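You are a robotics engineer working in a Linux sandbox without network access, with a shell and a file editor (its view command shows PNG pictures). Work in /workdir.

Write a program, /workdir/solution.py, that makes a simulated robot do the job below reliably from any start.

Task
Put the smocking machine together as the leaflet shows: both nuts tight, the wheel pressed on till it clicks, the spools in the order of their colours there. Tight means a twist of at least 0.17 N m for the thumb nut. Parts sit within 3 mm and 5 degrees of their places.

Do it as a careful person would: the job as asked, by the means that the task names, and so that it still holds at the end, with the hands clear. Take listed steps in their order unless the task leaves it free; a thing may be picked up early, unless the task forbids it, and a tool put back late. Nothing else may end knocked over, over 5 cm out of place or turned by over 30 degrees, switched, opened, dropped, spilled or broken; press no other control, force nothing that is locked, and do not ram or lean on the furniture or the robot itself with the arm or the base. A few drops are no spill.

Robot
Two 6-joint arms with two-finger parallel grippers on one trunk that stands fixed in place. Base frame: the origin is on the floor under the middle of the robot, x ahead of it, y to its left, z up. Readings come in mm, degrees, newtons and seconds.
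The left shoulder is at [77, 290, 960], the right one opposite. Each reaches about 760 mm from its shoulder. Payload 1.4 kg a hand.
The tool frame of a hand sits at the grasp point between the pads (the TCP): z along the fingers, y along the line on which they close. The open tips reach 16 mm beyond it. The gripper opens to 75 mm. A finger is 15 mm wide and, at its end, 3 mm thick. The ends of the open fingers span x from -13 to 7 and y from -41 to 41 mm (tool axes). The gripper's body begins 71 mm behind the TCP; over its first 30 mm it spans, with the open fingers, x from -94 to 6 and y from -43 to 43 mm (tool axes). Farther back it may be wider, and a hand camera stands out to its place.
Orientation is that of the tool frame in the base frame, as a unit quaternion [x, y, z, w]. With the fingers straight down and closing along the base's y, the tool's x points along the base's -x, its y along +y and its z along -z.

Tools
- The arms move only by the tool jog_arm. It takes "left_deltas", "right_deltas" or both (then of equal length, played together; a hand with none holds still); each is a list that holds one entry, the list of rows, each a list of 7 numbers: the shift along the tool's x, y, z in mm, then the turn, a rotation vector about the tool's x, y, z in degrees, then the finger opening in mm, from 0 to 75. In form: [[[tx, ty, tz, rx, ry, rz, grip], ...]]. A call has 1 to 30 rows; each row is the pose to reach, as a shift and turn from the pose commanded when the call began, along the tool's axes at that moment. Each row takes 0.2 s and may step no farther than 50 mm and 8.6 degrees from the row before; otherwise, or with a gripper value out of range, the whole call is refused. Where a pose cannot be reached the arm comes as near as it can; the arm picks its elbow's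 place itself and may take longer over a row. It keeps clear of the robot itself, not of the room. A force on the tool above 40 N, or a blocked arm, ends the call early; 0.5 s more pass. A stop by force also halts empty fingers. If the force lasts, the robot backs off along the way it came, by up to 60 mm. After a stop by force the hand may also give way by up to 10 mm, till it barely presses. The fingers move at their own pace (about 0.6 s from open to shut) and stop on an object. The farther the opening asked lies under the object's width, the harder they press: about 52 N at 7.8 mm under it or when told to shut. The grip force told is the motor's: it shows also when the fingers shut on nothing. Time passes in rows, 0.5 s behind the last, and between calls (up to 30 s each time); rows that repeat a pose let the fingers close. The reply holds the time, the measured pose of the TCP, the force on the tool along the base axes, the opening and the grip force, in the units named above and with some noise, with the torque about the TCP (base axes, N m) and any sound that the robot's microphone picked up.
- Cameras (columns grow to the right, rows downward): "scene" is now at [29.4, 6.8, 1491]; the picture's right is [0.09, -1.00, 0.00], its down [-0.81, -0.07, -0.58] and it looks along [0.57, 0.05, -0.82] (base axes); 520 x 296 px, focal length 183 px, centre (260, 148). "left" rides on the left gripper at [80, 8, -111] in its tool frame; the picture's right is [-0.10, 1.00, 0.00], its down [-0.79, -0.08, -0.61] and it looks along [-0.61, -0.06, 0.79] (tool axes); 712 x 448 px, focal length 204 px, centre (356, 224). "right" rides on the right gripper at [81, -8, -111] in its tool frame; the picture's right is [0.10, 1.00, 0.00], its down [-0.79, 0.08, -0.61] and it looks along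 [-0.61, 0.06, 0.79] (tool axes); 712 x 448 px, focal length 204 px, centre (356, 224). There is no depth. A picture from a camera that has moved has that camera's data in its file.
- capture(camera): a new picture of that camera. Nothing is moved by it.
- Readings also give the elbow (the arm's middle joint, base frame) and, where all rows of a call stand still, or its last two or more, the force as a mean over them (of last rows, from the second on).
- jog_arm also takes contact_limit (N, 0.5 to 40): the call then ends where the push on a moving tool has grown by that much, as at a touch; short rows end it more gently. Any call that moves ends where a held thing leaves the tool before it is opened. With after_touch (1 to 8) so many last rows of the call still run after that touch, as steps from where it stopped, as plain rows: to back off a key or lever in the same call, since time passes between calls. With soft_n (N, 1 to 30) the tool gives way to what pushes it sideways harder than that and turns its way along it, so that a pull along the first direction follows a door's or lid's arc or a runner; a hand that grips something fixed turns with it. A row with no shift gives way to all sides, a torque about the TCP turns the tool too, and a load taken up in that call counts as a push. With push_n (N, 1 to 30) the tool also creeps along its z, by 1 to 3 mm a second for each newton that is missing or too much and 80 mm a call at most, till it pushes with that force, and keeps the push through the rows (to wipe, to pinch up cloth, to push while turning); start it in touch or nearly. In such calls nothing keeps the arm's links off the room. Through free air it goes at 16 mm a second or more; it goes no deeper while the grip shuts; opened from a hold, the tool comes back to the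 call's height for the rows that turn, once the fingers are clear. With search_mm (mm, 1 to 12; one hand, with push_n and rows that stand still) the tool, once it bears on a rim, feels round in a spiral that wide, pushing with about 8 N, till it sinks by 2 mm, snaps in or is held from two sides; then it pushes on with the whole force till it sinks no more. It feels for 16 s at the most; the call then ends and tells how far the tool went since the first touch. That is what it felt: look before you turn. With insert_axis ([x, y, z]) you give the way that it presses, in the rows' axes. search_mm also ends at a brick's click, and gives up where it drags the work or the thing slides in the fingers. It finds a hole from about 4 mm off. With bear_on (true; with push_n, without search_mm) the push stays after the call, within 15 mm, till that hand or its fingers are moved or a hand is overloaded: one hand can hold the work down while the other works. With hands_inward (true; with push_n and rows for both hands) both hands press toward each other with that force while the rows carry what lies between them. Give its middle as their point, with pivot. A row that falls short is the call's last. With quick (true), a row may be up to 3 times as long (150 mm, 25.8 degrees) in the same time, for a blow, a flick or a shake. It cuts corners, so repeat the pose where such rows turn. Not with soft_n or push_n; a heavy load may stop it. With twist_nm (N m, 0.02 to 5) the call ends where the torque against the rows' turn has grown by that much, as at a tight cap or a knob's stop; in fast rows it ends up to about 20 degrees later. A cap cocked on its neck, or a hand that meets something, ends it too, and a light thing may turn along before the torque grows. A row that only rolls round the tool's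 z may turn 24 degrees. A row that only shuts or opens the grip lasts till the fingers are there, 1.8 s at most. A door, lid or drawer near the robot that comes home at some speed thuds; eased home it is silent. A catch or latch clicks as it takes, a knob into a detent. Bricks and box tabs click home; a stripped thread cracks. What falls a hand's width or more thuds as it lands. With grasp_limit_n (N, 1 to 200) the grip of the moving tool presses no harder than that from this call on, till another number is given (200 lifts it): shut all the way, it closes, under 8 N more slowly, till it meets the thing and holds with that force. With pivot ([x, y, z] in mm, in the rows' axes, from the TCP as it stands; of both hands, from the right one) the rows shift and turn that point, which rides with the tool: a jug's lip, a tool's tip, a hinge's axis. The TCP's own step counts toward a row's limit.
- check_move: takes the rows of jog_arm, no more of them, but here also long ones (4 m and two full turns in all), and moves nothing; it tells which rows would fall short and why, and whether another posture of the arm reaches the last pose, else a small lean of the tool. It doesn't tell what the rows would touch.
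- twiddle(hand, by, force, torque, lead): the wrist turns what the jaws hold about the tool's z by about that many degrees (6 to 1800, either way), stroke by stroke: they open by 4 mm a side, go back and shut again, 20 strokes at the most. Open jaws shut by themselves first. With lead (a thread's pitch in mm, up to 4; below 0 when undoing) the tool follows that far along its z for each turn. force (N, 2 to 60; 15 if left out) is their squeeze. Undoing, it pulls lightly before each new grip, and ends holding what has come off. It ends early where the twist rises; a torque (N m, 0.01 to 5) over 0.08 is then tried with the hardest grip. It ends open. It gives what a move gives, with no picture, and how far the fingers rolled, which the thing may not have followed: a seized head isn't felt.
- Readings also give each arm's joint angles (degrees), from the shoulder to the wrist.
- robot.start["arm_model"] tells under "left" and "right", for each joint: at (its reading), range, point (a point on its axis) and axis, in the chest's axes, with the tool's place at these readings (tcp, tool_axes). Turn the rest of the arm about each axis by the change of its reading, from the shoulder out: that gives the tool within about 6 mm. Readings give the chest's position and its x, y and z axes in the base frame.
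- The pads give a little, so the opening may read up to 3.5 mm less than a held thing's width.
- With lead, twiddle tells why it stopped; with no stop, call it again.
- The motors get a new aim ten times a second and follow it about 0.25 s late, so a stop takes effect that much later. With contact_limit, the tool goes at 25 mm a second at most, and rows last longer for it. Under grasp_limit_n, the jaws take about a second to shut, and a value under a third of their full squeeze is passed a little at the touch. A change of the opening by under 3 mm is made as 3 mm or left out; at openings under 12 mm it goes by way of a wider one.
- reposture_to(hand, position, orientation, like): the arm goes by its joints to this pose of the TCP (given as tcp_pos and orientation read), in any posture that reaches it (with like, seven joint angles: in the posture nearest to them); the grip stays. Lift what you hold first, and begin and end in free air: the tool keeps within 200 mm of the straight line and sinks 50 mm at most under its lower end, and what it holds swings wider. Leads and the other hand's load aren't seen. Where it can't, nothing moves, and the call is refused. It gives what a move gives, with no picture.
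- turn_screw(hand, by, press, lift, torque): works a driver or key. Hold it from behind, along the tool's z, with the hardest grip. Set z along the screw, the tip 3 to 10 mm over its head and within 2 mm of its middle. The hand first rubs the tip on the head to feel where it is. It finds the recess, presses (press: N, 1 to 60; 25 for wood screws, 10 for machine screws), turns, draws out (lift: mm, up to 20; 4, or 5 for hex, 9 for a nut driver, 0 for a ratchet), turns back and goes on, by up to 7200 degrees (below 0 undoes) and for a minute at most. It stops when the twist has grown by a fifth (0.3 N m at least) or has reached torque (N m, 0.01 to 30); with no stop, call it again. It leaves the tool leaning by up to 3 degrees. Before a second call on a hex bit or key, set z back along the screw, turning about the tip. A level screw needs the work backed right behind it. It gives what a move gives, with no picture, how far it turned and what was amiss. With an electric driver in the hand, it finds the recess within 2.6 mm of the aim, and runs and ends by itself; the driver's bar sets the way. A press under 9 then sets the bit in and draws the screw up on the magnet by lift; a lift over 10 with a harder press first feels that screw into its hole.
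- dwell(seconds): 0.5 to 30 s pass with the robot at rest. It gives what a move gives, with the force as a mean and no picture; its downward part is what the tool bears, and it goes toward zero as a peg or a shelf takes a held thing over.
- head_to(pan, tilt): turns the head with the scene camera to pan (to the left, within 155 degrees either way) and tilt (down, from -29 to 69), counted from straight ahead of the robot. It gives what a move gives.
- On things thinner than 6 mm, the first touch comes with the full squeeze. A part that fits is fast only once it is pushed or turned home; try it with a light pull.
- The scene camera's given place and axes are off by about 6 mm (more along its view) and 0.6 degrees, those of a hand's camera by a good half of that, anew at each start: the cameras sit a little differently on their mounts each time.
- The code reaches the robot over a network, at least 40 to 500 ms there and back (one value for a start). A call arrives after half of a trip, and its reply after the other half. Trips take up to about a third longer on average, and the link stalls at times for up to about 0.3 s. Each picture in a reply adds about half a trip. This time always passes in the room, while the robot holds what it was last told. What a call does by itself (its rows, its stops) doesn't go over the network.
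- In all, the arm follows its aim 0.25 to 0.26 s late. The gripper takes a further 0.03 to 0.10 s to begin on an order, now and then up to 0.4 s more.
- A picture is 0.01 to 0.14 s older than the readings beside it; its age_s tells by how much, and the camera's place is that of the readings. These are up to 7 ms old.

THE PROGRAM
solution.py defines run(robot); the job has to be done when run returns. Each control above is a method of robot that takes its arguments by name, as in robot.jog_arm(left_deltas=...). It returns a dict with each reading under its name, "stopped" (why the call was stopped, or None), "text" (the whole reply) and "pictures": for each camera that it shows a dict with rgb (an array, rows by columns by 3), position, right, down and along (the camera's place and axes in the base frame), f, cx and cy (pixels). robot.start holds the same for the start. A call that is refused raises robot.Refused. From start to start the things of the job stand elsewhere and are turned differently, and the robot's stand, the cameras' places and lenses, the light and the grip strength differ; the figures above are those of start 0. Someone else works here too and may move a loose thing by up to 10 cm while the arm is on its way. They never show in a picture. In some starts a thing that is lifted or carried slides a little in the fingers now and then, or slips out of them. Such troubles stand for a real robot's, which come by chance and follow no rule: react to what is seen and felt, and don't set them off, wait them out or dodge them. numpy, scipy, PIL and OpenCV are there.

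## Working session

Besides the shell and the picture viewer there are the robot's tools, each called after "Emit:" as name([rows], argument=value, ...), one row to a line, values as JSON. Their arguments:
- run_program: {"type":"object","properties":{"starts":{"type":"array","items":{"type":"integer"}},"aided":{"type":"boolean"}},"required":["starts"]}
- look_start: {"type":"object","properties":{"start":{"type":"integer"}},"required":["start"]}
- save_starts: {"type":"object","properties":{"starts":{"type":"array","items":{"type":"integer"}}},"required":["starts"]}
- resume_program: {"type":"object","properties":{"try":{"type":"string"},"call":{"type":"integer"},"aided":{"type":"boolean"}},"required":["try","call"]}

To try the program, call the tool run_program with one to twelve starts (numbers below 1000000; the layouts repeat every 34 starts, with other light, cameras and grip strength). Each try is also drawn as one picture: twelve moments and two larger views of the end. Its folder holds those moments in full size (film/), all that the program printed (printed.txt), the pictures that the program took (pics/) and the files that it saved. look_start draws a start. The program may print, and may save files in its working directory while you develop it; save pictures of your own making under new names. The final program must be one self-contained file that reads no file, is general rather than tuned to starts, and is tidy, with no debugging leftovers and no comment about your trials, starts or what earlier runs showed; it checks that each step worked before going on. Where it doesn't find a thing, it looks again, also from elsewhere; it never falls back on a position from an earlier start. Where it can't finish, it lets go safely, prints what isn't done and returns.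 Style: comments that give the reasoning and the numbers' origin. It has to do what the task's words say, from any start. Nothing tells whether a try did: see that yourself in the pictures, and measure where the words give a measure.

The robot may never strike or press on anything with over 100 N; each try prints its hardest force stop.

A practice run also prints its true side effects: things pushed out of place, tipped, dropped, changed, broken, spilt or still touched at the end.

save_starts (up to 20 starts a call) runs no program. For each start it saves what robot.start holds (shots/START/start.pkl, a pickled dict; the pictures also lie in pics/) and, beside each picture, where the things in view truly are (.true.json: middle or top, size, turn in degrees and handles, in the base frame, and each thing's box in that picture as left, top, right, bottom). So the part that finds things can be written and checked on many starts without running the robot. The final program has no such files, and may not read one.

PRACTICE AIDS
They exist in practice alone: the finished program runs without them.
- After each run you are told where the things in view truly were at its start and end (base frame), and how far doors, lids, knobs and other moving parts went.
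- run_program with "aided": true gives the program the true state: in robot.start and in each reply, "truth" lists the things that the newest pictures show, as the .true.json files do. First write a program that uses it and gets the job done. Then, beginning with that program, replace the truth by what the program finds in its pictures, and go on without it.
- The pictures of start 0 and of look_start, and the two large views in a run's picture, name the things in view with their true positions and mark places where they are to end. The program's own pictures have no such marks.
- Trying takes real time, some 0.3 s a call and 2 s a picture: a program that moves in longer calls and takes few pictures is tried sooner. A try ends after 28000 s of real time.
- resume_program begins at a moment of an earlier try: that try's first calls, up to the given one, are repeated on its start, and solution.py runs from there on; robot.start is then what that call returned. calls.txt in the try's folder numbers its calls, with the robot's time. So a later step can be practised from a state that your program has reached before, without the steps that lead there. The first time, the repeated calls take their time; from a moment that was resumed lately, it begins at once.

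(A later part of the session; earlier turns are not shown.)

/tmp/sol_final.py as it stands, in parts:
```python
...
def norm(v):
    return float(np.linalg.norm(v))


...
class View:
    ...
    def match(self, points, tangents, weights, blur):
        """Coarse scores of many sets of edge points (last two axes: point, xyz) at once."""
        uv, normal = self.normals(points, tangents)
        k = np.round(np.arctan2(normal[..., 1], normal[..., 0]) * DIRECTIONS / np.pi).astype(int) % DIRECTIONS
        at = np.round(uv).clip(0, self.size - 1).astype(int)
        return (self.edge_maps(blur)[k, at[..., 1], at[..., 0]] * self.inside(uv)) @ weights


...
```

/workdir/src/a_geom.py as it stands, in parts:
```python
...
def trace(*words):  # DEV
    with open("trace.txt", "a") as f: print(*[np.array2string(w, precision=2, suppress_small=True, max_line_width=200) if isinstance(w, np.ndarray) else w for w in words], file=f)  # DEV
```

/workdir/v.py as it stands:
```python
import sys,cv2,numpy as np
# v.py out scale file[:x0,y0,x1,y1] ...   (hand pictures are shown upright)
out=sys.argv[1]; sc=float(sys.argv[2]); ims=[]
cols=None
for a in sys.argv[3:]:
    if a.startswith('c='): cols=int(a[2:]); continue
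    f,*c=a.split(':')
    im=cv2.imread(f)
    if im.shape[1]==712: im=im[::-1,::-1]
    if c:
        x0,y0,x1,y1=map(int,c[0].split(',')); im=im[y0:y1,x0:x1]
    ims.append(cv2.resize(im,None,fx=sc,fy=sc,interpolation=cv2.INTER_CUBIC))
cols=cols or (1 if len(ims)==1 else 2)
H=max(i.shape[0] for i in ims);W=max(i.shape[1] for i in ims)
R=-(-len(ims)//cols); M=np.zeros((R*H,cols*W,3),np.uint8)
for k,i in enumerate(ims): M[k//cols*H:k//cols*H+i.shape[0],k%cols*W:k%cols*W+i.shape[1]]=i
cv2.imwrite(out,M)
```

```bash
cd /tmp; grep -n "rim 8.7" trace.txt | tail -12 | cut -c1-150; sed -n 1,60p /workdir/dev/mock.py | cut -c1-220
```

```text
"""smoke test: ideal robot, faked vision with random failures. usage: mock.py layout seed fail_rate"""
import sys,pickle,traceback,os,importlib.util,time
import numpy as np
lay,seed,rate=int(sys.argv[1]),int(sys.argv[2]),float(sys.argv[3])
spec=importlib.util.spec_from_file_location('S','/tmp/sol_final.py'); S=importlib.util.module_from_spec(spec); spec.loader.exec_module(S)
sys.path.insert(0,'/workdir/dev'); import truthlib as TL
from scipy.spatial.transform import Rotation
rng=np.random.default_rng(seed); tr=TL.truth(lay); B=TL.board_of(tr)
KIND={k.name:k for k in S.PARTS}
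class Robot:
    class Refused(Exception): pass
    def __init__(s):
        s.start=pickle.load(open(f'/workdir/shots/{lay}/start.pkl','rb')); s.n=0; s.next=24.6
        s.T={a:S.pose(s.start[a+'_tcp_pos'],Rotation.from_quat(s.start[a+'_orientation']).as_matrix()) for a in('left','right')}; s.w=dict(left=75,right=75); s.o=dict(s.w)
    def reply(s,**k):
        s.n+=1; r=dict(stopped=None,text='',pictures={})
        for a,side in(('left',1),('right',-1)):
            T=s.T[a]; r.update({a+'_joint angles':np.insert(S.backward(side,T),2,0),a+'_tcp_pos':T[:3,3],a+'_orientation':Rotation.from_matrix(T[:3,:3]).as_quat(),a+'_gripper_width':s.w[a],a+'_force':[0,0,0],a+'_moment':
        return {**r,**k}
    def jog_arm(s,**k):
        for a in s.T:
            rows=k.get(a+'_deltas')
            if rows:
                R=np.array(rows[0]); assert 1<=len(R)<=30 and np.isfinite(R).all(),len(R)
                d=np.diff(np.vstack([np.zeros(7),R]),axis=0); P=[np.eye(3)]+[S.rot(r[3:6]) for r in R]
                if np.linalg.norm(d[:,:3],axis=1).max()>50 or any(S.norm(S.rotvec(p.T@q))>8.6 for p,q in zip(P,P[1:])): print('  REFUSED',[f.name for f in traceback.extract_stack()[-7:-1]]); raise s.Refused('step')
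                s.T[a]=s.T[a]@S.pose(R[-1,:3],S.rot(R[-1,3:6])); o=R[-1,6]; assert 0<=o<=75
                if o>0: s.w[a]=o
                elif s.o[a]>0: s.w[a]=s.next-1 if rng.random()>rate else 0; s.next=24.6
                if o==0 and s.w[a]>3 and rng.random()<rate/20 and 'grasp_limit_n' not in k: s.w[a]=0; return s.reply(stopped='left the tool')
                s.o[a]=o
        if 'twist_nm' in k and rng.random()<.6: return s.reply(stopped='torque')
        if 'left_deltas' in k and 'right_deltas' in k and rng.random()<.2: return s.reply(heard='click')
        return s.reply(stopped='force' if rng.random()<rate/10 else None)
    def capture(s,camera): return s.reply(pictures={camera:s.start['pictures'][camera]})
robot=Robot()
def fit_thing(views,shape,start,prior,info,others=(),spreads=()):
    bad=rng.random()<rate; off=rng.random()<rate*2
    return S.Fit(S.nudge(start,rng.normal(0,2.5 if off else .2,6)*[1,1,1,.3,.3,.3]),info,100 if bad else 420,500)
S.fit_thing=fit_thing
S.locate_camera=lambda v,t,prior,info,o=():S.Fit(prior,info,450,500)
S.fit_camera=lambda s,start,prior,info,o=(),sp=():S.Fit(start,info,450,500)
S.follow_base=lambda *a: rng.random()>rate/4
S.Arm.find_mount=lambda s:True
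def find_world(r):
    w=S.World(S.inv(B)); w.scenery=[(S.LEAFLET,S.pose((250,0,740)))]; return w
S.find_world=find_world
cols=[np.array(c,float) for c in([.8,.2,.4],[.8,.7,-.2],[-.3,.4,-.1],[-.4,-.2,.6],[.9,.9,.7])]
S.drawn_colours=lambda v,T:np.array(cols)
def place_lost(views,w):
    L=TL.things_of(tr,B)
    for t in w.lost():
        free=[x for x in L if x.kind.name==t.kind.name and all(S.norm(x.T[:3,3]-y.T[:3,3])>5 for y in w.loose())]
        if free: t.T,t.lost,t.leaning=free[0].T,False,False
    for t,c in zip([t for t in w.things if t.kind is S.SPOOL],cols): t.colour=c
S.place_lost=place_lost; S.thread_colour=lambda v,w,t:t.colour
take=S.take
def take2(arm,thing,move): robot.next=thing.kind.widths[move.grasp]; take(arm,thing,move)
S.take=take2
t=time.time(); S.run(robot); print('calls',robot.n,'%.0fs'%(time.time()-t))grep: trace.txt: No such file or directory
```

```bash
cd /workdir; sed -i 's/^S.take=take2/S.take=take2; beside=S.Seating.beside; S.Seating.beside=lambda s,l,a: beside(s,l,a) and rng.random()<rate/' dev/mock.py
```

```text
(no output)
```

Emit:
run_program(starts=[248,264,255,253,238,242,244,246,257,261,263,268], aided=true)

```text
start 248: the program ran to its end; ended at 2251 s after 858 calls; force stops 0; side effects: none; picture: runs/034_start248/film.png
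truly, at the start (base frame, mm): slotted cheek middle [460.0, 235.0, 793.0], turned -90.0 degrees; bearing block middle [441.0, 360.0, 751.0], turned -80.0 degrees; top strap middle [191.0, -7.0, 744.0], turned -10.0 degrees; slotted cheek middle [460.0, 165.0, 793.0], turned -90.0 degrees; bearing block middle [386.0, 208.0, 756.0], turned 76.0 degrees; top strap middle [371.0, -210.0, 753.0], turned 169.0 degrees; drive roller middle [410.0, -310.0, 767.0], turned 180.0 degrees; top roller middle [480.0, -300.0, 767.0], turned 180.0 degrees; gathering spool middle [404.0, 118.0, 764.0], turned -129.0 degrees; gathering spool middle [375.0, 377.0, 755.0], turned 92.0 degrees; gathering spool middle [285.0, -108.0, 764.0], turned -7.0 degrees; gathering spool middle [270.0, 345.0, 764.0], turned -2.0 degrees; gathering spool middle [324.0, 431.0, 755.0], turned -43.0 degrees; thumb nut middle [318.0, -253.0, 756.0], turned 5.0 degrees; thumb nut middle [234.0, -115.0, 756.0], turned 36.0 degrees; hand wheel middle [286.0, -370.0, 773.0], turned 180.0 degrees
truly, at the end (base frame, mm): slotted cheek middle [435.0, 34.0, 795.0], turned -90.0 degrees; bearing block middle [435.0, 35.0, 800.0], turned -90.0 degrees; top strap middle [434.0, 34.0, 824.0], turned -90.0 degrees; slotted cheek middle [434.0, -136.0, 795.0], turned -90.0 degrees; bearing block middle [434.0, -136.0, 800.0], turned 90.0 degrees; top strap middle [434.0, -136.0, 824.0], turned 90.0 degrees; drive roller middle [434.0, -60.0, 787.0], turned 179.0 degrees; top roller middle [434.0, -48.0, 813.0], turned 0.0 degrees; gathering spool middle [363.0, 31.0, 780.0], turned 102.0 degrees; gathering spool middle [362.0, -10.0, 780.0], turned -88.0 degrees; gathering spool middle [362.0, -51.0,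 780.0], turned 23.0 degrees; gathering spool middle [362.0, -90.0, 780.0], turned 10.0 degrees; gathering spool middle [362.0, -130.0, 780.0], turned 170.0 degrees; thumb nut middle [451.0, -136.0, 836.0], turned -135.0 degrees; thumb nut middle [451.0, 34.0, 836.0], turned 87.0 degrees; hand wheel middle [434.0, -161.0, 787.0], turned 180.0 degrees
top roller: the top roller is not where it was
top roller: things have moved about the top roller
not done: drive roller, top roller
clock 2251 calls 858 real 4633 cpu 932

start 264: the program ran to its end; ended at 1927 s after 781 calls; force stops 0; side effects: none; picture: runs/034_start264/film.png
truly, at the start (base frame, mm): slotted cheek middle [460.0, 285.0, 793.0], turned -90.0 degrees; bearing block middle [408.0, 413.0, 751.0], turned 153.0 degrees; top strap middle [203.0, 230.0, 747.0], turned -177.0 degrees; slotted cheek middle [460.0, 215.0, 793.0], turned -90.0 degrees; bearing block middle [409.0, 472.0, 747.0], turned -162.0 degrees; top strap middle [483.0, 131.0, 753.0], turned -108.0 degrees; drive roller middle [410.0, -260.0, 767.0], turned 180.0 degrees; top roller middle [480.0, -250.0, 767.0], turned 180.0 degrees; gathering spool middle [296.0, 156.0, 764.0], turned -36.0 degrees; gathering spool middle [262.0, 399.0, 764.0], turned -145.0 degrees; gathering spool middle [360.0, 178.0, 764.0], turned -134.0 degrees; gathering spool middle [316.0, 251.0, 764.0], turned -6.0 degrees; gathering spool middle [325.0, 385.0, 764.0], turned 27.0 degrees; thumb nut middle [276.0, -93.0, 756.0], turned 94.0 degrees; thumb nut middle [257.0, -9.0, 756.0], turned -159.0 degrees; hand wheel middle [286.0, -320.0, 773.0], turned 180.0 degrees
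truly, at the end (base frame, mm): slotted cheek middle [435.0, 85.0, 795.0], turned -90.0 degrees; bearing block middle [434.0, -84.0, 800.0], turned 90.0 degrees; top strap middle [435.0, 85.0, 824.0], turned 90.0 degrees; slotted cheek middle [435.0, -85.0, 795.0], turned -90.0 degrees; bearing block middle [435.0, 86.0, 800.0], turned 90.0 degrees; top strap middle [434.0, -85.0, 824.0], turned -90.0 degrees; drive roller middle [435.0, -9.0, 787.0], turned 179.0 degrees; top roller middle [434.0, 1.0, 813.0], turned 0.0 degrees; gathering spool middle [363.0, 81.0, 780.0], turned 133.0 degrees; gathering spool middle [363.0, 41.0, 780.0], turned 136.0 degrees; gathering spool middle [363.0, 1.0, 780.0], turned 136.0 degrees; gathering spool middle [363.0, -39.0, 780.0], turned -145.0 degrees; gathering spool middle [362.0, -79.0, 780.0], turned -67.0 degrees; thumb nut middle [451.0, -85.0, 836.0], turned 95.0 degrees; thumb nut middle [451.0, 85.0, 836.0], turned -92.0 degrees; hand wheel middle [434.0, -110.0, 787.0], turned 180.0 degrees
the machine is put together
clock 1927 calls 781 real 3707 cpu 409

start 255: the program ran to its end; ended at 2469 s after 998 calls; force stops 0; side effects: none; picture: runs/034_start255/film.png
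truly, at the start (base frame, mm): slotted cheek middle [460.0, 335.0, 793.0], turned -90.0 degrees; bearing block middle [318.0, 442.0, 756.0], turned -176.0 degrees; top strap middle [527.0, 403.0, 753.0], turned 56.0 degrees; slotted cheek middle [460.0, 265.0, 793.0], turned -90.0 degrees; bearing block middle [326.0, 342.0, 756.0], turned 100.0 degrees; top strap middle [361.0, 248.0, 753.0], turned -135.0 degrees; drive roller middle [410.0, -210.0, 767.0], turned 180.0 degrees; top roller middle [480.0, -200.0, 767.0], turned 180.0 degrees; gathering spool middle [445.0, 214.0, 764.0], turned 23.0 degrees; gathering spool middle [453.0, 421.0, 764.0], turned 100.0 degrees; gathering spool middle [390.0, 194.0, 764.0], turned 175.0 degrees; gathering spool middle [392.0, 507.0, 755.0], turned -110.0 degrees; gathering spool middle [253.0, 416.0, 764.0], turned 167.0 degrees; thumb nut middle [337.0, -151.0, 756.0], turned -50.0 degrees; thumb nut middle [197.0, 154.0, 747.0], turned -53.0 degrees; hand wheel middle [287.0, -270.0, 773.0], turned 180.0 degrees
truly, at the end (base frame, mm): slotted cheek middle [436.0, 134.0, 795.0], turned -90.0 degrees; bearing block middle [436.0, 134.0, 800.0], turned 90.0 degrees; top strap middle [436.0, 134.0, 824.0], turned 90.0 degrees; slotted cheek middle [436.0, -36.0, 795.0], turned -90.0 degrees; bearing block middle [435.0, -36.0, 800.0], turned -90.0 degrees; top strap middle [435.0, -36.0, 824.0], turned -90.0 degrees; drive roller middle [436.0, 39.0, 787.0], turned 180.0 degrees; top roller middle [435.0, 50.0, 813.0], turned 0.0 degrees; gathering spool middle [364.0, 130.0, 780.0], turned -178.0 degrees; gathering spool middle [364.0, 90.0, 780.0], turned -140.0 degrees; gathering spool middle [363.0, 50.0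, 780.0], turned -15.0 degrees; gathering spool middle [363.0, 10.0, 780.0], turned 77.0 degrees; gathering spool middle [363.0, -30.0, 780.0], turned 66.0 degrees; thumb nut middle [452.0, -36.0, 836.0], turned -40.0 degrees; thumb nut middle [452.0, 134.0, 836.0], turned 160.0 degrees; hand wheel middle [436.0, -62.0, 787.0], turned 180.0 degrees
right bearing block: the bearing block does not go in
right bearing block: the bearing block does not go in
left thumb nut: the left thumb nut does not come down on its seat
left thumb nut: the left thumb nut is not seen on its stud
left thumb nut: the left thumb nut is not seen on its stud
left thumb nut: the left thumb nut is not seen on its stud
left thumb nut: the left thumb nut is not seen on its stud
SKIP
the machine is put together
clock 2469 calls 998 real 4151 cpu 390

start 253: the program ran to its end; ended at 2269 s after 899 calls; force stops 0; side effects: none; picture: runs/034_start253/film.png
truly, at the start (base frame, mm): slotted cheek middle [560.0, 235.0, 793.0], turned -90.0 degrees; bearing block middle [540.0, 345.0, 756.0], turned 33.0 degrees; top strap middle [351.0, -56.0, 753.0], turned -28.0 degrees; slotted cheek middle [560.0, 165.0, 793.0], turned -90.0 degrees; bearing block middle [373.0, 286.0, 756.0], turned -125.0 degrees; top strap middle [430.0, 136.0, 753.0], turned 86.0 degrees; drive roller middle [510.0, -310.0, 767.0], turned 180.0 degrees; top roller middle [580.0, -300.0, 767.0], turned 180.0 degrees; gathering spool middle [532.0, 78.0, 764.0], turned 101.0 degrees; gathering spool middle [567.0, 284.0, 764.0], turned 108.0 degrees; gathering spool middle [458.0, 89.0, 764.0], turned -128.0 degrees; gathering spool middle [493.0, 366.0, 755.0], turned -123.0 degrees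; gathering spool middle [453.0, 285.0, 764.0], turned 27.0 degrees; thumb nut middle [446.0, -195.0, 756.0], turned -66.0 degrees; thumb nut middle [670.0, -280.0, 747.0], turned -128.0 degrees; hand wheel middle [387.0, -370.0, 773.0], turned 180.0 degrees
truly, at the end (base frame, mm): slotted cheek middle [536.0, 34.0, 795.0], turned -90.0 degrees; bearing block middle [536.0, 34.0, 800.0], turned 90.0 degrees; top strap middle [536.0, -135.0, 824.0], turned -91.0 degrees; slotted cheek middle [536.0, -136.0, 795.0], turned -90.0 degrees; bearing block middle [536.0, -136.0, 800.0], turned 90.0 degrees; top strap middle [536.0, 34.0, 824.0], turned 90.0 degrees; drive roller middle [536.0, -61.0, 787.0], turned 0.0 degrees; top roller middle [536.0, -51.0, 813.0], turned 180.0 degrees; gathering spool middle [465.0, 31.0, 780.0], turned 54.0 degrees; gathering spool middle [464.0, -9.0, 780.0], turned 96.0 degrees; gathering spool middle [463.0, -50.0, 780.0], turned 134.0 degrees; gathering spool middle [464.0, -89.0, 780.0], turned 118.0 degrees; gathering spool middle [464.0, -130.0, 780.0], turned -72.0 degrees; thumb nut middle [552.0, -136.0, 836.0], turned -118.0 degrees; thumb nut middle [553.0, 34.0, 836.0], turned 90.0 degrees; hand wheel middle [536.0, -161.0, 787.0], turned 180.0 degrees
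right bearing block: the fingers did not get hold of the bearing block
left bearing block: the bearing block does not go in
spool 1 from the left: things have moved about the spool
the machine is put together
clock 2269 calls 899 real 4274 cpu 451

start 238: the program ran to its end; ended at 2628 s after 992 calls; force stops 0; side effects: none; picture: runs/034_start238/film.png
truly, at the start (base frame, mm): slotted cheek middle [560.0, 185.0, 793.0], turned -90.0 degrees; bearing block middle [504.0, 254.0, 756.0], turned 25.0 degrees; top strap middle [343.0, -80.0, 753.0], turned 135.0 degrees; slotted cheek middle [560.0, 115.0, 793.0], turned -90.0 degrees; bearing block middle [422.0, 226.0, 756.0], turned 157.0 degrees; top strap middle [398.0, -201.0, 753.0], turned -159.0 degrees; drive roller middle [510.0, -360.0, 767.0], turned 180.0 degrees; top roller middle [580.0, -350.0, 767.0], turned 180.0 degrees; gathering spool middle [388.0, 75.0, 764.0], turned -25.0 degrees; gathering spool middle [475.0, 334.0, 751.0], turned -8.0 degrees; gathering spool middle [576.0, 40.0, 764.0], turned 97.0 degrees; gathering spool middle [351.0, 222.0, 764.0], turned 149.0 degrees; gathering spool middle [561.0, 240.0, 764.0], turned -17.0 degrees; thumb nut middle [469.0, -250.0, 756.0], turned -95.0 degrees; thumb nut middle [365.0, -371.0, 756.0], turned -153.0 degrees; hand wheel middle [386.0, -420.0, 773.0], turned 180.0 degrees
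truly, at the end (base frame, mm): slotted cheek middle [535.0, -14.0, 795.0], turned -90.0 degrees; bearing block middle [535.0, -14.0, 800.0], turned 90.0 degrees; top strap middle [535.0, -14.0, 824.0], turned 89.0 degrees; slotted cheek middle [536.0, -184.0, 795.0], turned -90.0 degrees; top strap middle [535.0, -184.0, 824.0], turned -92.0 degrees; drive roller middle [535.0, -110.0, 787.0], turned 0.0 degrees; top roller middle [536.0, -99.0, 813.0], turned 0.0 degrees; gathering spool middle [463.0, -20.0, 780.0], turned -105.0 degrees; gathering spool middle [463.0, -59.0, 780.0], turned -38.0 degrees; gathering spool middle [463.0, -99.0, 780.0], turned 96.0 degrees; gathering spool middle [463.0, -140.0, 780.0], turned -180.0 degrees; gathering spool middle [463.0, -179.0, 780.0], turned -106.0 degrees; thumb nut middle [552.0, -184.0, 836.0], turned -106.0 degrees; thumb nut middle [552.0, -14.0, 836.0], turned -163.0 degrees; hand wheel middle [536.0, -210.0, 787.0], turned -180.0 degrees; smocking parts board middle [480.0, -100.0, 753.0], turned -90.0 degrees
right bearing block: the bearing block is not where it was
right bearing block: the bearing block is not where it was
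right bearing block: the bearing block is not where it was
top roller: things have moved about the top roller
spool 1 from the left: a spool is missing
spool 2 from the left: things have moved about the spool
not done: drive roller
clock 2628 calls 992 real 4494 cpu 575

start 242: the program ran to its end; ended at 1262 s after 481 calls; force stops 0; side effects: none; picture: runs/034_start242/film.png
truly, at the start (base frame, mm): slotted cheek middle [560.0, 185.0, 793.0], turned -90.0 degrees; bearing block middle [357.0, 290.0, 756.0], turned -54.0 degrees; top strap middle [330.0, 158.0, 753.0], turned -13.0 degrees; slotted cheek middle [560.0, 115.0, 793.0], turned -90.0 degrees; bearing block middle [365.0, 247.0, 756.0], turned 163.0 degrees; top strap middle [451.0, 41.0, 753.0], turned -73.0 degrees; drive roller middle [510.0, -360.0, 767.0], turned 180.0 degrees; top roller middle [580.0, -350.0, 767.0], turned 180.0 degrees; gathering spool middle [377.0, 36.0, 764.0], turned -20.0 degrees; gathering spool middle [490.0, 331.0, 751.0], turned -1.0 degrees; gathering spool middle [587.0, 64.0, 764.0], turned 154.0 degrees; gathering spool middle [489.0, 202.0, 764.0], turned -89.0 degrees; gathering spool middle [380.0, 150.0, 764.0], turned -90.0 degrees; thumb nut middle [401.0, -237.0, 756.0], turned -176.0 degrees; thumb nut middle [625.0, -343.0, 756.0], turned 66.0 degrees; hand wheel middle [386.0, -420.0, 773.0], turned 180.0 degrees
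truly, at the end (base frame, mm): slotted cheek middle [536.0, -15.0, 795.0], turned -90.0 degrees; bearing block middle [351.0, -71.0, 756.0], turned 136.0 degrees; top strap middle [330.0, 158.0, 753.0], turned -13.0 degrees; slotted cheek middle [535.0, -185.0, 795.0], turned -90.0 degrees; top strap middle [510.0, 59.0, 753.0], turned -74.0 degrees; drive roller middle [535.0, -110.0, 787.0], turned 0.0 degrees; top roller middle [580.0, -350.0, 767.0], turned 180.0 degrees; gathering spool middle [377.0, 36.0, 764.0], turned -20.0 degrees; gathering spool middle [490.0, 331.0, 751.0], turned -1.0 degrees; gathering spool middle [587.0, 64.0, 764.0], turned 154.0 degrees; gathering spool middle [489.0, 202.0, 764.0], turned -89.0 degrees; gathering spool middle [380.0, 150.0, 764.0], turned -90.0 degrees; thumb nut middle [401.0, -237.0, 756.0], turned -176.0 degrees; thumb nut middle [625.0, -343.0, 756.0], turned 66.0 degrees; hand wheel middle [387.0, -420.0, 773.0], turned 180.0 degrees; smocking machine base middle [511.0, -100.0, 768.0], turned -90.0 degrees
left cheek: the cheek does not go in
left cheek: the cheek does not go in
left bearing block: the bearing block is not where it was
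left bearing block: the part for the left bearing block is missing
left bearing block: the bearing block is not where it was
left bearing block: the bearing block is not where it was
left bearing block: the bearing block is not where it was
left bearing block: the bearing block is not where it was
giving up: the bearing block is not where it was
not done: left bearing block, top roller, right top strap, left top strap, right thumb nut, left thumb nut, hand wheel, spool 1 from the left, spool 2 from the left, spool 3 from the left, spool 4 from the left, spool 5 from the left
clock 1262 calls 481 real 2600 cpu 569

start 244: the program ran to its end; ended at 2082 s after 836 calls; force stops 0; side effects: none; picture: runs/034_start244/film.png
truly, at the start (base frame, mm): slotted cheek middle [510.0, 235.0, 793.0], turned -90.0 degrees; bearing block middle [515.0, 372.0, 747.0], turned 74.0 degrees; top strap middle [311.0, -11.0, 753.0], turned 151.0 degrees; slotted cheek middle [510.0, 165.0, 793.0], turned -90.0 degrees; bearing block middle [486.0, 320.0, 756.0], turned 2.0 degrees; top strap middle [410.0, 110.0, 753.0], turned -90.0 degrees; drive roller middle [460.0, -310.0, 767.0], turned 180.0 degrees; top roller middle [530.0, -300.0, 767.0], turned 180.0 degrees; gathering spool middle [330.0, 150.0, 764.0], turned -90.0 degrees; gathering spool middle [362.0, 303.0, 764.0], turned -113.0 degrees; gathering spool middle [475.0, 108.0, 764.0], turned 123.0 degrees; gathering spool middle [376.0, 378.0, 751.0], turned -175.0 degrees; gathering spool middle [364.0, 406.0, 755.0], turned -111.0 degrees; thumb nut middle [355.0, -114.0, 756.0], turned 168.0 degrees; thumb nut middle [292.0, -71.0, 756.0], turned 113.0 degrees; hand wheel middle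 [336.0, -370.0, 773.0], turned 180.0 degrees
truly, at the end (base frame, mm): slotted cheek middle [485.0, 34.0, 795.0], turned -90.0 degrees; bearing block middle [485.0, 35.0, 800.0], turned 90.0 degrees; top strap middle [485.0, -136.0, 824.0], turned 90.0 degrees; slotted cheek middle [485.0, -136.0, 795.0], turned -90.0 degrees; bearing block middle [485.0, -135.0, 800.0], turned 90.0 degrees; top strap middle [485.0, 34.0, 824.0], turned -90.0 degrees; drive roller middle [485.0, -61.0, 787.0], turned 180.0 degrees; top roller middle [486.0, -50.0, 813.0], turned -180.0 degrees; gathering spool middle [414.0, 29.0, 780.0], turned -78.0 degrees; gathering spool middle [413.0, -10.0, 780.0], turned 59.0 degrees; gathering spool middle [413.0, -50.0, 780.0], turned -167.0 degrees; gathering spool middle [413.0, -90.0, 780.0], turned -142.0 degrees; gathering spool middle [412.0, -130.0, 780.0], turned -158.0 degrees; thumb nut middle [502.0, -136.0, 836.0], turned 69.0 degrees; thumb nut middle [502.0, 34.0, 836.0], turned 131.0 degrees; hand wheel middle [486.0, -162.0, 787.0], turned -180.0 degrees
the machine is put together
clock 2082 calls 836 real 3532 cpu 313

start 246: the program ran to its end; ended at 2039 s after 788 calls; force stops 0; side effects: none; picture: runs/034_start246/film.png
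truly, at the start (base frame, mm): slotted cheek middle [510.0, 335.0, 793.0], turned -90.0 degrees; bearing block middle [439.0, 366.0, 756.0], turned 2.0 degrees; top strap middle [299.0, 105.0, 753.0], turned -146.0 degrees; slotted cheek middle [510.0, 265.0, 793.0], turned -90.0 degrees; bearing block middle [366.0, 342.0, 756.0], turned 149.0 degrees; top strap middle [350.0, -8.0, 753.0], turned -76.0 degrees; drive roller middle [460.0, -210.0, 767.0], turned 180.0 degrees; top roller middle [530.0, -200.0, 767.0], turned 180.0 degrees; gathering spool middle [521.0, 185.0, 764.0], turned -35.0 degrees; gathering spool middle [450.0, 418.0, 764.0], turned -69.0 degrees; gathering spool middle [330.0, 200.0, 764.0], turned -90.0 degrees; gathering spool middle [304.0, 336.0, 764.0], turned -63.0 degrees; gathering spool middle [389.0, 443.0, 764.0], turned -116.0 degrees; thumb nut middle [358.0, -92.0, 756.0], turned -81.0 degrees; thumb nut middle [262.0, -296.0, 751.0], turned 117.0 degrees; hand wheel middle [336.0, -270.0, 773.0], turned 180.0 degrees
truly, at the end (base frame, mm): slotted cheek middle [485.0, 135.0, 795.0], turned -90.0 degrees; bearing block middle [486.0, 134.0, 800.0], turned -90.0 degrees; top strap middle [486.0, 134.0, 824.0], turned -90.0 degrees; slotted cheek middle [484.0, -35.0, 795.0], turned -90.0 degrees; bearing block middle [484.0, -36.0, 800.0], turned 90.0 degrees; top strap middle [484.0, -35.0, 824.0], turned -90.0 degrees; drive roller middle [485.0, 40.0, 787.0], turned -1.0 degrees; top roller middle [485.0, 49.0, 813.0], turned 0.0 degrees; gathering spool middle [412.0, 130.0, 780.0], turned -53.0 degrees; gathering spool middle [412.0, 90.0, 780.0], turned -30.0 degrees; gathering spool middle [412.0, 51.0,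 780.0], turned 151.0 degrees; gathering spool middle [412.0, 11.0, 780.0], turned 66.0 degrees; gathering spool middle [412.0, -29.0, 780.0], turned 85.0 degrees; thumb nut middle [501.0, -36.0, 836.0], turned -121.0 degrees; thumb nut middle [502.0, 135.0, 836.0], turned 65.0 degrees; hand wheel middle [484.0, -60.0, 787.0], turned 179.0 degrees
left thumb nut: the left arm does not reach there
the machine is put together
clock 2039 calls 788 real 3632 cpu 320

start 257: the program ran to its end; ended at 2020 s after 769 calls; force stops 0; side effects: none; picture: runs/034_start257/film.png
truly, at the start (base frame, mm): slotted cheek middle [510.0, 135.0, 793.0], turned -90.0 degrees; bearing block middle [376.0, 164.0, 756.0], turned -6.0 degrees; top strap middle [288.0, 162.0, 753.0], turned -37.0 degrees; slotted cheek middle [510.0, 65.0, 793.0], turned -90.0 degrees; bearing block middle [433.0, 214.0, 756.0], turned -114.0 degrees; top strap middle [446.0, 16.0, 753.0], turned -15.0 degrees; drive roller middle [460.0, -410.0, 767.0], turned 180.0 degrees; top roller middle [530.0, -400.0, 767.0], turned 180.0 degrees; gathering spool middle [515.0, -7.0, 764.0], turned 110.0 degrees; gathering spool middle [354.0, 248.0, 764.0], turned -139.0 degrees; gathering spool middle [344.0, -230.0, 764.0], turned 25.0 degrees; gathering spool middle [478.0, 186.0, 764.0], turned -164.0 degrees; gathering spool middle [434.0, 132.0, 764.0], turned 146.0 degrees; thumb nut middle [344.0, -290.0, 756.0], turned 151.0 degrees; thumb nut middle [345.0, -563.0, 752.0], turned -1.0 degrees; hand wheel middle [336.0, -470.0, 773.0], turned 180.0 degrees
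truly, at the end (base frame, mm): slotted cheek middle [485.0, -65.0, 795.0], turned -90.0 degrees; top strap middle [485.0, -66.0, 824.0], turned -90.0 degrees; slotted cheek middle [485.0, -235.0, 795.0], turned -90.0 degrees; bearing block middle [485.0, -65.0, 800.0], turned -90.0 degrees; top strap middle [485.0, -235.0, 824.0], turned -90.0 degrees; drive roller middle [485.0, -161.0, 787.0], turned 176.0 degrees; top roller middle [485.0, -151.0, 813.0], turned 0.0 degrees; gathering spool middle [413.0, -70.0, 780.0], turned -2.0 degrees; gathering spool middle [413.0, -110.0, 780.0], turned -100.0 degrees; gathering spool middle [414.0, -150.0, 780.0], turned -66.0 degrees; gathering spool middle [413.0, -190.0, 780.0], turned -125.0 degrees; gathering spool middle [413.0, -229.0, 780.0], turned 26.0 degrees; thumb nut middle [502.0, -235.0, 836.0], turned 85.0 degrees; thumb nut middle [501.0, -65.0, 836.0], turned -17.0 degrees; hand wheel middle [485.0, -262.0, 787.0], turned 180.0 degrees; smocking machine base middle [460.0, -150.0, 768.0], turned -90.0 degrees
right thumb nut: the thumb nut is not where it was
the machine is put together
clock 2020 calls 769 real 3494 cpu 299

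start 261: the program ran to its end; ended at 2807 s after 1020 calls; force stops 0; side effects: none; picture: runs/034_start261/film.png
truly, at the start (base frame, mm): slotted cheek middle [610.0, 285.0, 793.0], turned -90.0 degrees; bearing block middle [548.0, 353.0, 756.0], turned 64.0 degrees; top strap middle [375.0, 387.0, 753.0], turned 105.0 degrees; slotted cheek middle [610.0, 215.0, 793.0], turned -90.0 degrees; bearing block middle [473.0, 288.0, 756.0], turned -110.0 degrees; top strap middle [504.0, 173.0, 753.0], turned -91.0 degrees; drive roller middle [560.0, -260.0, 767.0], turned 180.0 degrees; top roller middle [630.0, -250.0, 767.0], turned 180.0 degrees; gathering spool middle [587.0, 146.0, 764.0], turned -40.0 degrees; gathering spool middle [492.0, 331.0, 764.0], turned 128.0 degrees; gathering spool middle [449.0, 162.0, 764.0], turned 21.0 degrees; gathering spool middle [458.0, 425.0, 751.0], turned 179.0 degrees; gathering spool middle [505.0, 422.0, 751.0], turned 0.0 degrees; thumb nut middle [506.0, -194.0, 756.0], turned 151.0 degrees; thumb nut middle [407.0, -381.0, 756.0], turned -20.0 degrees; hand wheel middle [437.0, -320.0, 773.0], turned 180.0 degrees
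truly, at the end (base frame, mm): slotted cheek middle [586.0, 86.0, 795.0], turned -90.0 degrees; bearing block middle [586.0, 87.0, 800.0], turned 90.0 degrees; top strap middle [585.0, 86.0, 824.0], turned 90.0 degrees; slotted cheek middle [585.0, -84.0, 795.0], turned -90.0 degrees; bearing block middle [585.0, -83.0, 800.0], turned -90.0 degrees; top strap middle [586.0, -84.0, 824.0], turned -90.0 degrees; drive roller middle [585.0, -10.0, 787.0], turned 0.0 degrees; top roller middle [586.0, 2.0, 813.0], turned 180.0 degrees; gathering spool middle [513.0, 81.0, 780.0], turned 8.0 degrees; gathering spool middle [513.0, 41.0, 780.0], turned -170.0 degrees; gathering spool middle [514.0, 1.0, 780.0], turned -4.0 degrees; gathering spool middle [514.0, -39.0, 780.0], turned 85.0 degrees; gathering spool middle [514.0, -79.0, 780.0], turned -66.0 degrees; thumb nut middle [602.0, -84.0, 836.0], turned 124.0 degrees; thumb nut middle [602.0, 86.0, 836.0], turned 17.0 degrees; hand wheel middle [585.0, -110.0, 787.0], turned 0.0 degrees
left bearing block: the bearing block is not where it was
drive roller: the drive roller is not where it was
spool 5 from the left: the spool is not where it was
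the machine is put together
clock 2807 calls 1020 real 4838 cpu 526

start 263: the program ran to its end; ended at 987 s after 402 calls; force stops 0; side effects: none; picture: runs/034_start263/film.png
truly, at the start (base frame, mm): slotted cheek middle [610.0, 285.0, 793.0], turned -90.0 degrees; bearing block middle [423.0, 326.0, 756.0], turned 167.0 degrees; top strap middle [660.0, 331.0, 753.0], turned -2.0 degrees; slotted cheek middle [610.0, 215.0, 793.0], turned -90.0 degrees; bearing block middle [523.0, 463.0, 747.0], turned -160.0 degrees; top strap middle [586.0, 161.0, 753.0], turned 58.0 degrees; drive roller middle [560.0, -260.0, 767.0], turned 180.0 degrees; top roller middle [630.0, -250.0, 767.0], turned 180.0 degrees; gathering spool middle [430.0, 200.0, 764.0], turned -90.0 degrees; gathering spool middle [485.0, 392.0, 764.0], turned -93.0 degrees; gathering spool middle [488.0, 170.0, 764.0], turned 174.0 degrees; gathering spool middle [444.0, 476.0, 755.0], turned -41.0 degrees; gathering spool middle [466.0, 273.0, 764.0], turned 52.0 degrees; thumb nut middle [424.0, -121.0, 756.0], turned 12.0 degrees; thumb nut middle [701.0, -313.0, 752.0], turned -94.0 degrees; hand wheel middle [437.0, -320.0, 773.0], turned 180.0 degrees
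truly, at the end (base frame, mm): slotted cheek middle [585.0, 85.0, 795.0], turned -90.0 degrees; bearing block middle [585.0, -85.0, 800.0], turned 90.0 degrees; top strap middle [571.0, 120.0, 753.0], turned 121.0 degrees; slotted cheek middle [585.0, -85.0, 795.0], turned -90.0 degrees; bearing block middle [584.0, 85.0, 800.0], turned -90.0 degrees; top strap middle [584.0, -85.0, 824.0], turned 90.0 degrees; drive roller middle [584.0, -9.0, 787.0], turned 0.0 degrees; top roller middle [585.0, 0.0, 813.0], turned -180.0 degrees; gathering spool middle [430.0, 200.0, 764.0], turned -90.0 degrees; gathering spool middle [485.0, 392.0, 764.0], turned -93.0 degrees; gathering spool middle [488.0, 170.0, 764.0], turned 174.0 degrees; gathering spool middle [444.0, 476.0, 755.0], turned -41.0 degrees; gathering spool middle [466.0, 273.0, 764.0], turned 52.0 degrees; thumb nut middle [424.0, -121.0, 756.0], turned 12.0 degrees; thumb nut middle [701.0, -313.0, 752.0], turned -94.0 degrees; hand wheel middle [437.0, -320.0, 773.0], turned 180.0 degrees
left cheek: things have moved about the cheek
left top strap: the fingers did not get hold of the top strap
left top strap: the fingers did not get hold of the top strap
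left top strap: the top strap has slid too far in the fingers
left top strap: the top strap has slid too far in the fingers
left top strap: there is no way to put the top strap aside
left top strap: there is no way to put the top strap aside
left top strap: there is no way to put the top strap aside
giving up: there is no way to put the top strap aside
while leaving: there is no way to put the top strap aside
while leaving: there is no way to put the top strap aside
not done: left top strap, right thumb nut, left thumb nut, hand wheel, spool 1 from the left, spool 2 from the left, spool 3 from the left, spool 4 from the left, spool 5 from the left
clock 987 calls 402 real 2159 cpu 384

start 268: the program ran to its end; ended at 2985 s after 1223 calls; force stops 0; side effects: none; picture: runs/034_start268/film.png
truly, at the start (base frame, mm): slotted cheek middle [510.0, 285.0, 793.0], turned -90.0 degrees; bearing block middle [467.0, 366.0, 756.0], turned -66.0 degrees; top strap middle [254.0, -19.0, 747.0], turned -11.0 degrees; slotted cheek middle [510.0, 215.0, 793.0], turned -90.0 degrees; bearing block middle [505.0, 383.0, 756.0], turned -89.0 degrees; top strap middle [480.0, 143.0, 753.0], turned 41.0 degrees; drive roller middle [460.0, -260.0, 767.0], turned 180.0 degrees; top roller middle [530.0, -250.0, 767.0], turned 180.0 degrees; gathering spool middle [330.0, 200.0, 764.0], turned -90.0 degrees; gathering spool middle [327.0, 398.0, 764.0], turned 144.0 degrees; gathering spool middle [402.0, 150.0, 764.0], turned -91.0 degrees; gathering spool middle [386.0, 294.0, 764.0], turned -78.0 degrees; gathering spool middle [404.0, 432.0, 755.0], turned 151.0 degrees; thumb nut middle [323.0, -189.0, 756.0], turned 99.0 degrees; thumb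 nut middle [257.0, 44.0, 747.0], turned -33.0 degrees; hand wheel middle [336.0, -320.0, 773.0], turned 180.0 degrees
truly, at the end (base frame, mm): slotted cheek middle [486.0, 85.0, 795.0], turned -90.0 degrees; bearing block middle [485.0, -86.0, 800.0], turned -90.0 degrees; top strap middle [485.0, 85.0, 824.0], turned -91.0 degrees; slotted cheek middle [486.0, -85.0, 795.0], turned -90.0 degrees; bearing block middle [485.0, 84.0, 800.0], turned 90.0 degrees; top strap middle [485.0, -86.0, 824.0], turned 90.0 degrees; drive roller middle [486.0, -10.0, 787.0], turned 0.0 degrees; top roller middle [485.0, -1.0, 813.0], turned 0.0 degrees; gathering spool middle [413.0, 81.0, 780.0], turned -169.0 degrees; gathering spool middle [413.0, 41.0, 780.0], turned -96.0 degrees; gathering spool middle [414.0, 0.0, 780.0], turned 100.0 degrees; gathering spool middle [414.0, -39.0, 780.0], turned -118.0 degrees; gathering spool middle [414.0, -79.0, 780.0], turned 159.0 degrees; thumb nut middle [502.0, -85.0, 836.0], turned 69.0 degrees; thumb nut middle [502.0, 85.0, 836.0], turned -87.0 degrees; hand wheel middle [486.0, -110.0, 787.0], turned -180.0 degrees
right bearing block: the bearing block jams
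right bearing block: the bearing block jams
right bearing block: the bearing block is not where it was
left bearing block: the bearing block is not where it was
left bearing block: the bearing block is not where it was
left thumb nut: the left thumb nut does not sit right
left thumb nut: the fingers did not get hold of the thumb nut
the machine is put together
clock 2985 calls 1223 real 4693 cpu 568
```

```bash
cd /workdir; export OMP_NUM_THREADS=1; F='=====\|TROUBLE\|AGAIN\|!!\|weak\|found\|hanging\|SLID\|width\|sight\|TRIM'; awk '/DONE drive roller/{p=1} p' runs/034_start242/trace.txt | grep "$F\|DONE" | cut -c1-150 | head -60
```

```text
DONE drive roller 238 555.8
===== bearing block [-145.17  347.06  756.08] right 4.7 to [ 24.97 -84.54 799.98] call 238
sight bearing block 0.55 155 [-0.08  0.02  0.   -0.17 -0.04 -0.33] #241 T(0.3 -0.1 -0.1)
sight bearing block 0.49 138 [ 0.07  0.05  0.01 -0.13 -0.04 -0.02] #243 T(0.2 -0.1 -0.1)
sight bearing block 0.52 139 [-0.04  0.21  0.04 -0.05  0.01 -0.51] #245 T(0.2 -0.3 -0.1)
  width 18.0 19.0 [-5.35 -9.08  1.62]
DONE right bearing block 267 611.4
===== bearing block [-153.18  390.18  756.25] left 3.6 to [ 25.79  85.07 799.98] call 267
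sight bearing block 0.52 157 [ 0.06 -0.26 -0.    0.    0.15 -0.06] #270 T(0.1 0.1 -0.2)
  weak bearing block [-153.12  389.92  756.25] 0.49 312
sight bearing block 0.46 136 [ 0.14 -0.13  0.   -0.02  0.15  0.15] #272 T(-0.0 0.2 -0.3)
sight bearing block 0.35 107 [ 0.   -0.01 -0.02  0.01  0.12 -0.47] #277 T(-0.0 0.2 -0.2)
TROUBLE left bearing block the bearing block is not where it was 277 630.4
hanging bearing block 0.37 333 [  2.44  -2.02   3.54 -15.42  10.5   -2.57]
TROUBLE left bearing block the part for the left bearing block is missing 349 866.4
found bearing block [-153.29  391.12  756.12] [0.01 0.01 1.  ] False 89 0.68 0.42
===== bearing block [-153.29  391.12  756.12] left 12.8 to [-160.    30.   756.1] call 365
sight bearing block 0.54 159 [ 0.33 -0.91  0.03  0.21  0.21  1.25] #368 T(-0.0 -0.2 -0.1)
sight bearing block 0.54 167 [0.02 0.05 0.02 0.19 0.1  0.47] #370 T(-0.1 -0.3 -0.2)
sight bearing block 0.56 186 [-0.05  0.03  0.03  0.22  0.14  0.53] #372 T(-0.0 -0.3 -0.2)
  width 18.3 19.0 [-3.57 -0.37  3.48]
sight bearing block 0.52 165 [-0.77  0.68 -0.03  0.11  0.03 -3.03] #384 T(0.1 -0.8 -0.1)
===== bearing block [-160.13   31.76  756.07] right 2.9 to [ 25.96  84.76 799.98] call 384
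sight bearing block 0.49 129 [ 0.7  -0.92 -0.01 -0.04  0.05  3.07] #388 T(-0.6 0.2 -0.1)
sight bearing block 0.53 156 [ 0.04 -0.05  0.   -0.17  0.01 -0.13] #390 T(-0.6 0.2 -0.1)
sight bearing block 0.43 128 [ 0.09  0.07  0.02 -0.21  0.04 -0.24] #393 T(-0.7 0.1 -0.1)
TROUBLE left bearing block the bearing block is not where it was 393 995.5
found spool [-133.23  136.17  763.99] [0. 0. 1.] False 143 0.78 0.79
found spool [ 76.85 164.15 764.02] [ 0.01 -0.01  1.  ] False 95 0.71 0.54
found spool [-20.89 302.3  763.96] [-0. -0.  1.] False 115 0.69 0.89
found bearing block [-159.85   30.77  756.07] [-0.01 -0.01  1.  ] False 77 0.61 0.56
found spool [-130.06  250.59  764.04] [-0.   -0.02  1.  ] False 111 0.74 0.53
found top strap [-59.17 141.27 753.29] [-0. -0.  1.] False 91 0.75 0.19
found spool [-21.59 429.18 751.62] [ 1.   -0.    0.01] False 87 0.57 0.77
found top strap [-180.21  258.53  753.44] [ 0. -0.  1.] False 67 0.72 0.04
found thumb nut [ 114.65 -242.69  755.77] [ 0.01 -0.    1.  ] False 59 0.75 0.37
found thumb nut [-109.09 -137.51  755.62] [-0. -0.  1.] False 58 0.60 0.86
===== bearing block [-159.85   30.77  756.07] right 12.9 to [ 25.96  84.76 799.98] call 409
sight bearing block 0.57 152 [ 0.33  0.06  0.01 -0.03  0.01 -0.46] #411 T(-0.5 0.2 -0.1)
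sight bearing block 0.50 147 [ 0.09 -0.04  0.01 -0.11  0.03  0.22] #413 T(-0.6 0.2 -0.1)
sight bearing block 0.41 117 [ 0.02 -0.01  0.02 -0.1   0.07 -0.25] #415 T(-0.6 0.2 -0.1)
TROUBLE left bearing block the bearing block is not where it was 415 1070.9
found bearing block [-159.85   30.78  756.06] [-0.01 -0.01  1.  ] False 79 0.62 0.56
===== bearing block [-159.85   30.78  756.06] left 13.4 to [-160.    30.   756.1] call 431
sight bearing block 0.54 168 [-0.01  0.2  -0.    0.06  0.02  0.05] #434 T(-0.1 0.0 -0.1)
sight bearing block 0.52 163 [-0.06 -0.07 -0.   -0.02  0.03  0.5 ] #436 T(-0.1 0.1 -0.1)
sight bearing block 0.57 193 [ 0.07  0.04 -0.01  0.09  0.05 -0.48] #439 T(-0.2 0.0 -0.0)
  width 18.0 19.0 [-2.85  2.09  2.05]
sight bearing block 0.50 147 [ 1.06  0.42  0.   -0.08 -0.01  0.37] #448 T(0.0 -0.6 -0.1)
===== bearing block [-159.04   29.59  756.1 ] left 3.6 to [ 25.96  84.76 799.98] call 448
sight bearing block 0.46 143 [ 0.19 -0.75 -0.03  0.05 -0.01  0.03] #452 T(-0.1 0.2 -0.1)
  weak bearing block [-158.86   28.85  756.07] 0.45 316
sight bearing block 0.52 152 [-0.32  0.09  0.    0.03 -0.07  0.14] #454 T(0.2 0.1 -0.1)
sight bearing block 0.33 100 [ 0.23  0.47 -0.03 -0.07 -0.14 -0.05] #457 T(-0.1 -0.4 -0.0)
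TROUBLE left bearing block the bearing block is not where it was 457 1180.3
found bearing block [-159.19   29.67  756.02] [-0.  0.  1.] False 78 0.61 0.57
===== bearing block [-159.19   29.67  756.02] left 13.6 to [ 25.76  84.67 799.97] call 473
sight bearing block 0.52 138 [ 0.11  0.07 -0.01  0.09  0.01  0.48] #477 T(0.1 -0.7 -0.0)
sight bearing block 0.41 123 [ 0.15 -0.95  0.    0.04  0.01 -0.83] #479 T(-0.1 0.2 -0.0)
TROUBLE left bearing block the bearing block is not where it was 479 1250.2
```

```bash
cd /workdir; export OMP_NUM_THREADS=1; python v.py /tmp/a.png 1 runs/034_start242/dbg_0{270,272,277,388,393,457}.jpg c=3; python - <<'EOF'
import re,glob,collections,numpy as np
for pat in ('033','034'):
  for d in sorted(glob.glob('/workdir/runs/%s_*'%pat)):
    S=collections.defaultdict(list)
    for l in open(d+'/trace.txt'):
        m=re.match(r'sight (.*?) (\d\.\d\d) (\d+) .*T\((.*)\)',l)
        if m and np.linalg.norm(np.array(m[4].split(),float))<2.5: S[m[1].split()[-1] if 'roller' not in m[1] else m[1][:3]].append(float(m[2]))
    print(d[-3:],' '.join('%s %.2f/%.2f'%(k,np.median(v),min(v)) for k,v in S.items()))
EOF
```

```text
205 cheek 0.65/0.54 dri 0.56/0.55 block 0.55/0.51 top 0.61/0.57 strap 0.85/0.77 nut 0.76/0.57 wheel 0.84/0.84 spool 0.62/0.47
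206 strap 0.82/0.69 cheek 0.77/0.66 dri 0.66/0.62 block 0.63/0.55 top 0.62/0.62 nut 0.68/0.61 spool 0.77/0.67 wheel 0.87/0.72
207 cheek 0.76/0.70 dri 0.71/0.70 block 0.66/0.63 top 0.72/0.70 strap 0.91/0.83 nut 0.77/0.74 wheel 0.84/0.82 spool 0.73/0.66
214 cheek 0.72/0.66 dri 0.69/0.69 block 0.57/0.48 top 0.71/0.68 strap 0.17/0.14
216 cheek 0.77/0.65 dri 0.73/0.72 block 0.67/0.52 top 0.79/0.69 strap 0.80/0.63 nut 0.73/0.71 spool 0.71/0.63 wheel 0.85/0.82
217 cheek 0.71/0.64 dri 0.70/0.68 block 0.64/0.50 top 0.68/0.68 strap 0.79/0.74 nut 0.73/0.72 wheel 0.87/0.87 spool 0.71/0.54
219 cheek 0.74/0.71 dri 0.74/0.73 block 0.68/0.62 top 0.71/0.67 strap 0.89/0.79 nut 0.74/0.73 spool 0.71/0.68 wheel 0.87/0.84
221 cheek 0.73/0.71 dri 0.71/0.68 block 0.70/0.63 top 0.66/0.61 strap 0.84/0.78 nut 0.03/0.02 wheel 0.87/0.86 spool 0.74/0.67
222 cheek 0.71/0.61 dri 0.69/0.67 block 0.62/0.50 top 0.63/0.62 strap 0.82/0.79 nut 0.78/0.71 wheel 0.83/0.66 spool 0.71/0.61
225 cheek 0.74/0.71 dri 0.74/0.74 block 0.67/0.56 top 0.77/0.75 strap 0.80/0.74 nut 0.69/0.62 wheel 0.82/0.73 spool 0.74/0.67
230 cheek 0.77/0.74 dri 0.66/0.63 block 0.69/0.55 top 0.63/0.61 strap 0.48/0.27
236 cheek 0.69/0.64 dri 0.68/0.64 block 0.59/0.42 top 0.69/0.68 strap 0.85/0.73 nut 0.72/0.71 wheel 0.85/0.82 spool 0.67/0.57
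238 cheek 0.72/0.56 dri 0.71/0.67 block 0.57/0.42 strap 0.70/0.66 nut 0.70/0.68 wheel 0.75/0.63 spool 0.69/0.58
242 cheek 0.66/0.54 dri 0.64/0.64 block 0.52/0.33
244 cheek 0.80/0.73 dri 0.74/0.73 block 0.72/0.67 top 0.71/0.69 strap 0.90/0.78 nut 0.80/0.73 wheel 0.85/0.80 spool 0.79/0.73
246 cheek 0.76/0.73 dri 0.60/0.59 block 0.68/0.66 top 0.57/0.55 strap 0.86/0.80 nut 0.79/0.69 wheel 0.84/0.84 spool 0.77/0.00
248 cheek 0.71/0.66 dri 0.60/0.59 block 0.58/0.56 top 0.57/0.44 strap 0.85/0.65 nut 0.71/0.66 wheel 0.80/0.78 spool 0.72/0.65
253 cheek 0.70/0.67 dri 0.69/0.67 block 0.63/0.52 top 0.60/0.59 strap 0.83/0.69 nut 0.68/0.64 wheel 0.87/0.85 spool 0.70/0.65
255 cheek 0.70/0.67 dri 0.70/0.65 block 0.69/0.57 top 0.61/0.60 strap 0.84/0.76 nut 0.69/0.63 wheel 0.88/0.88 spool 0.79/0.70
257 cheek 0.79/0.72 dri 0.66/0.64 block 0.69/0.63 top 0.77/0.68 strap 0.83/0.76 nut 0.73/0.72 wheel 0.81/0.78 spool 0.71/0.00
261 cheek 0.69/0.61 dri 0.66/0.41 block 0.51/0.48 top 0.59/0.57 strap 0.85/0.70 nut 0.73/0.70 wheel 0.82/0.75 spool 0.62/0.40
263 cheek 0.70/0.64 dri 0.62/0.60 block 0.59/0.50 top 0.63/0.61 strap 0.80/0.66
264 cheek 0.66/0.58 dri 0.64/0.63 block 0.57/0.47 top 0.61/0.59 strap 0.79/0.64 nut 0.67/0.65 wheel 0.85/0.75 spool 0.70/0.48
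268 cheek 0.71/0.69 dri 0.69/0.62 block 0.54/0.42 top 0.64/0.57 strap 0.70/0.55 nut 0.71/0.61 wheel 0.85/0.85 spool 0.70/0.60
```

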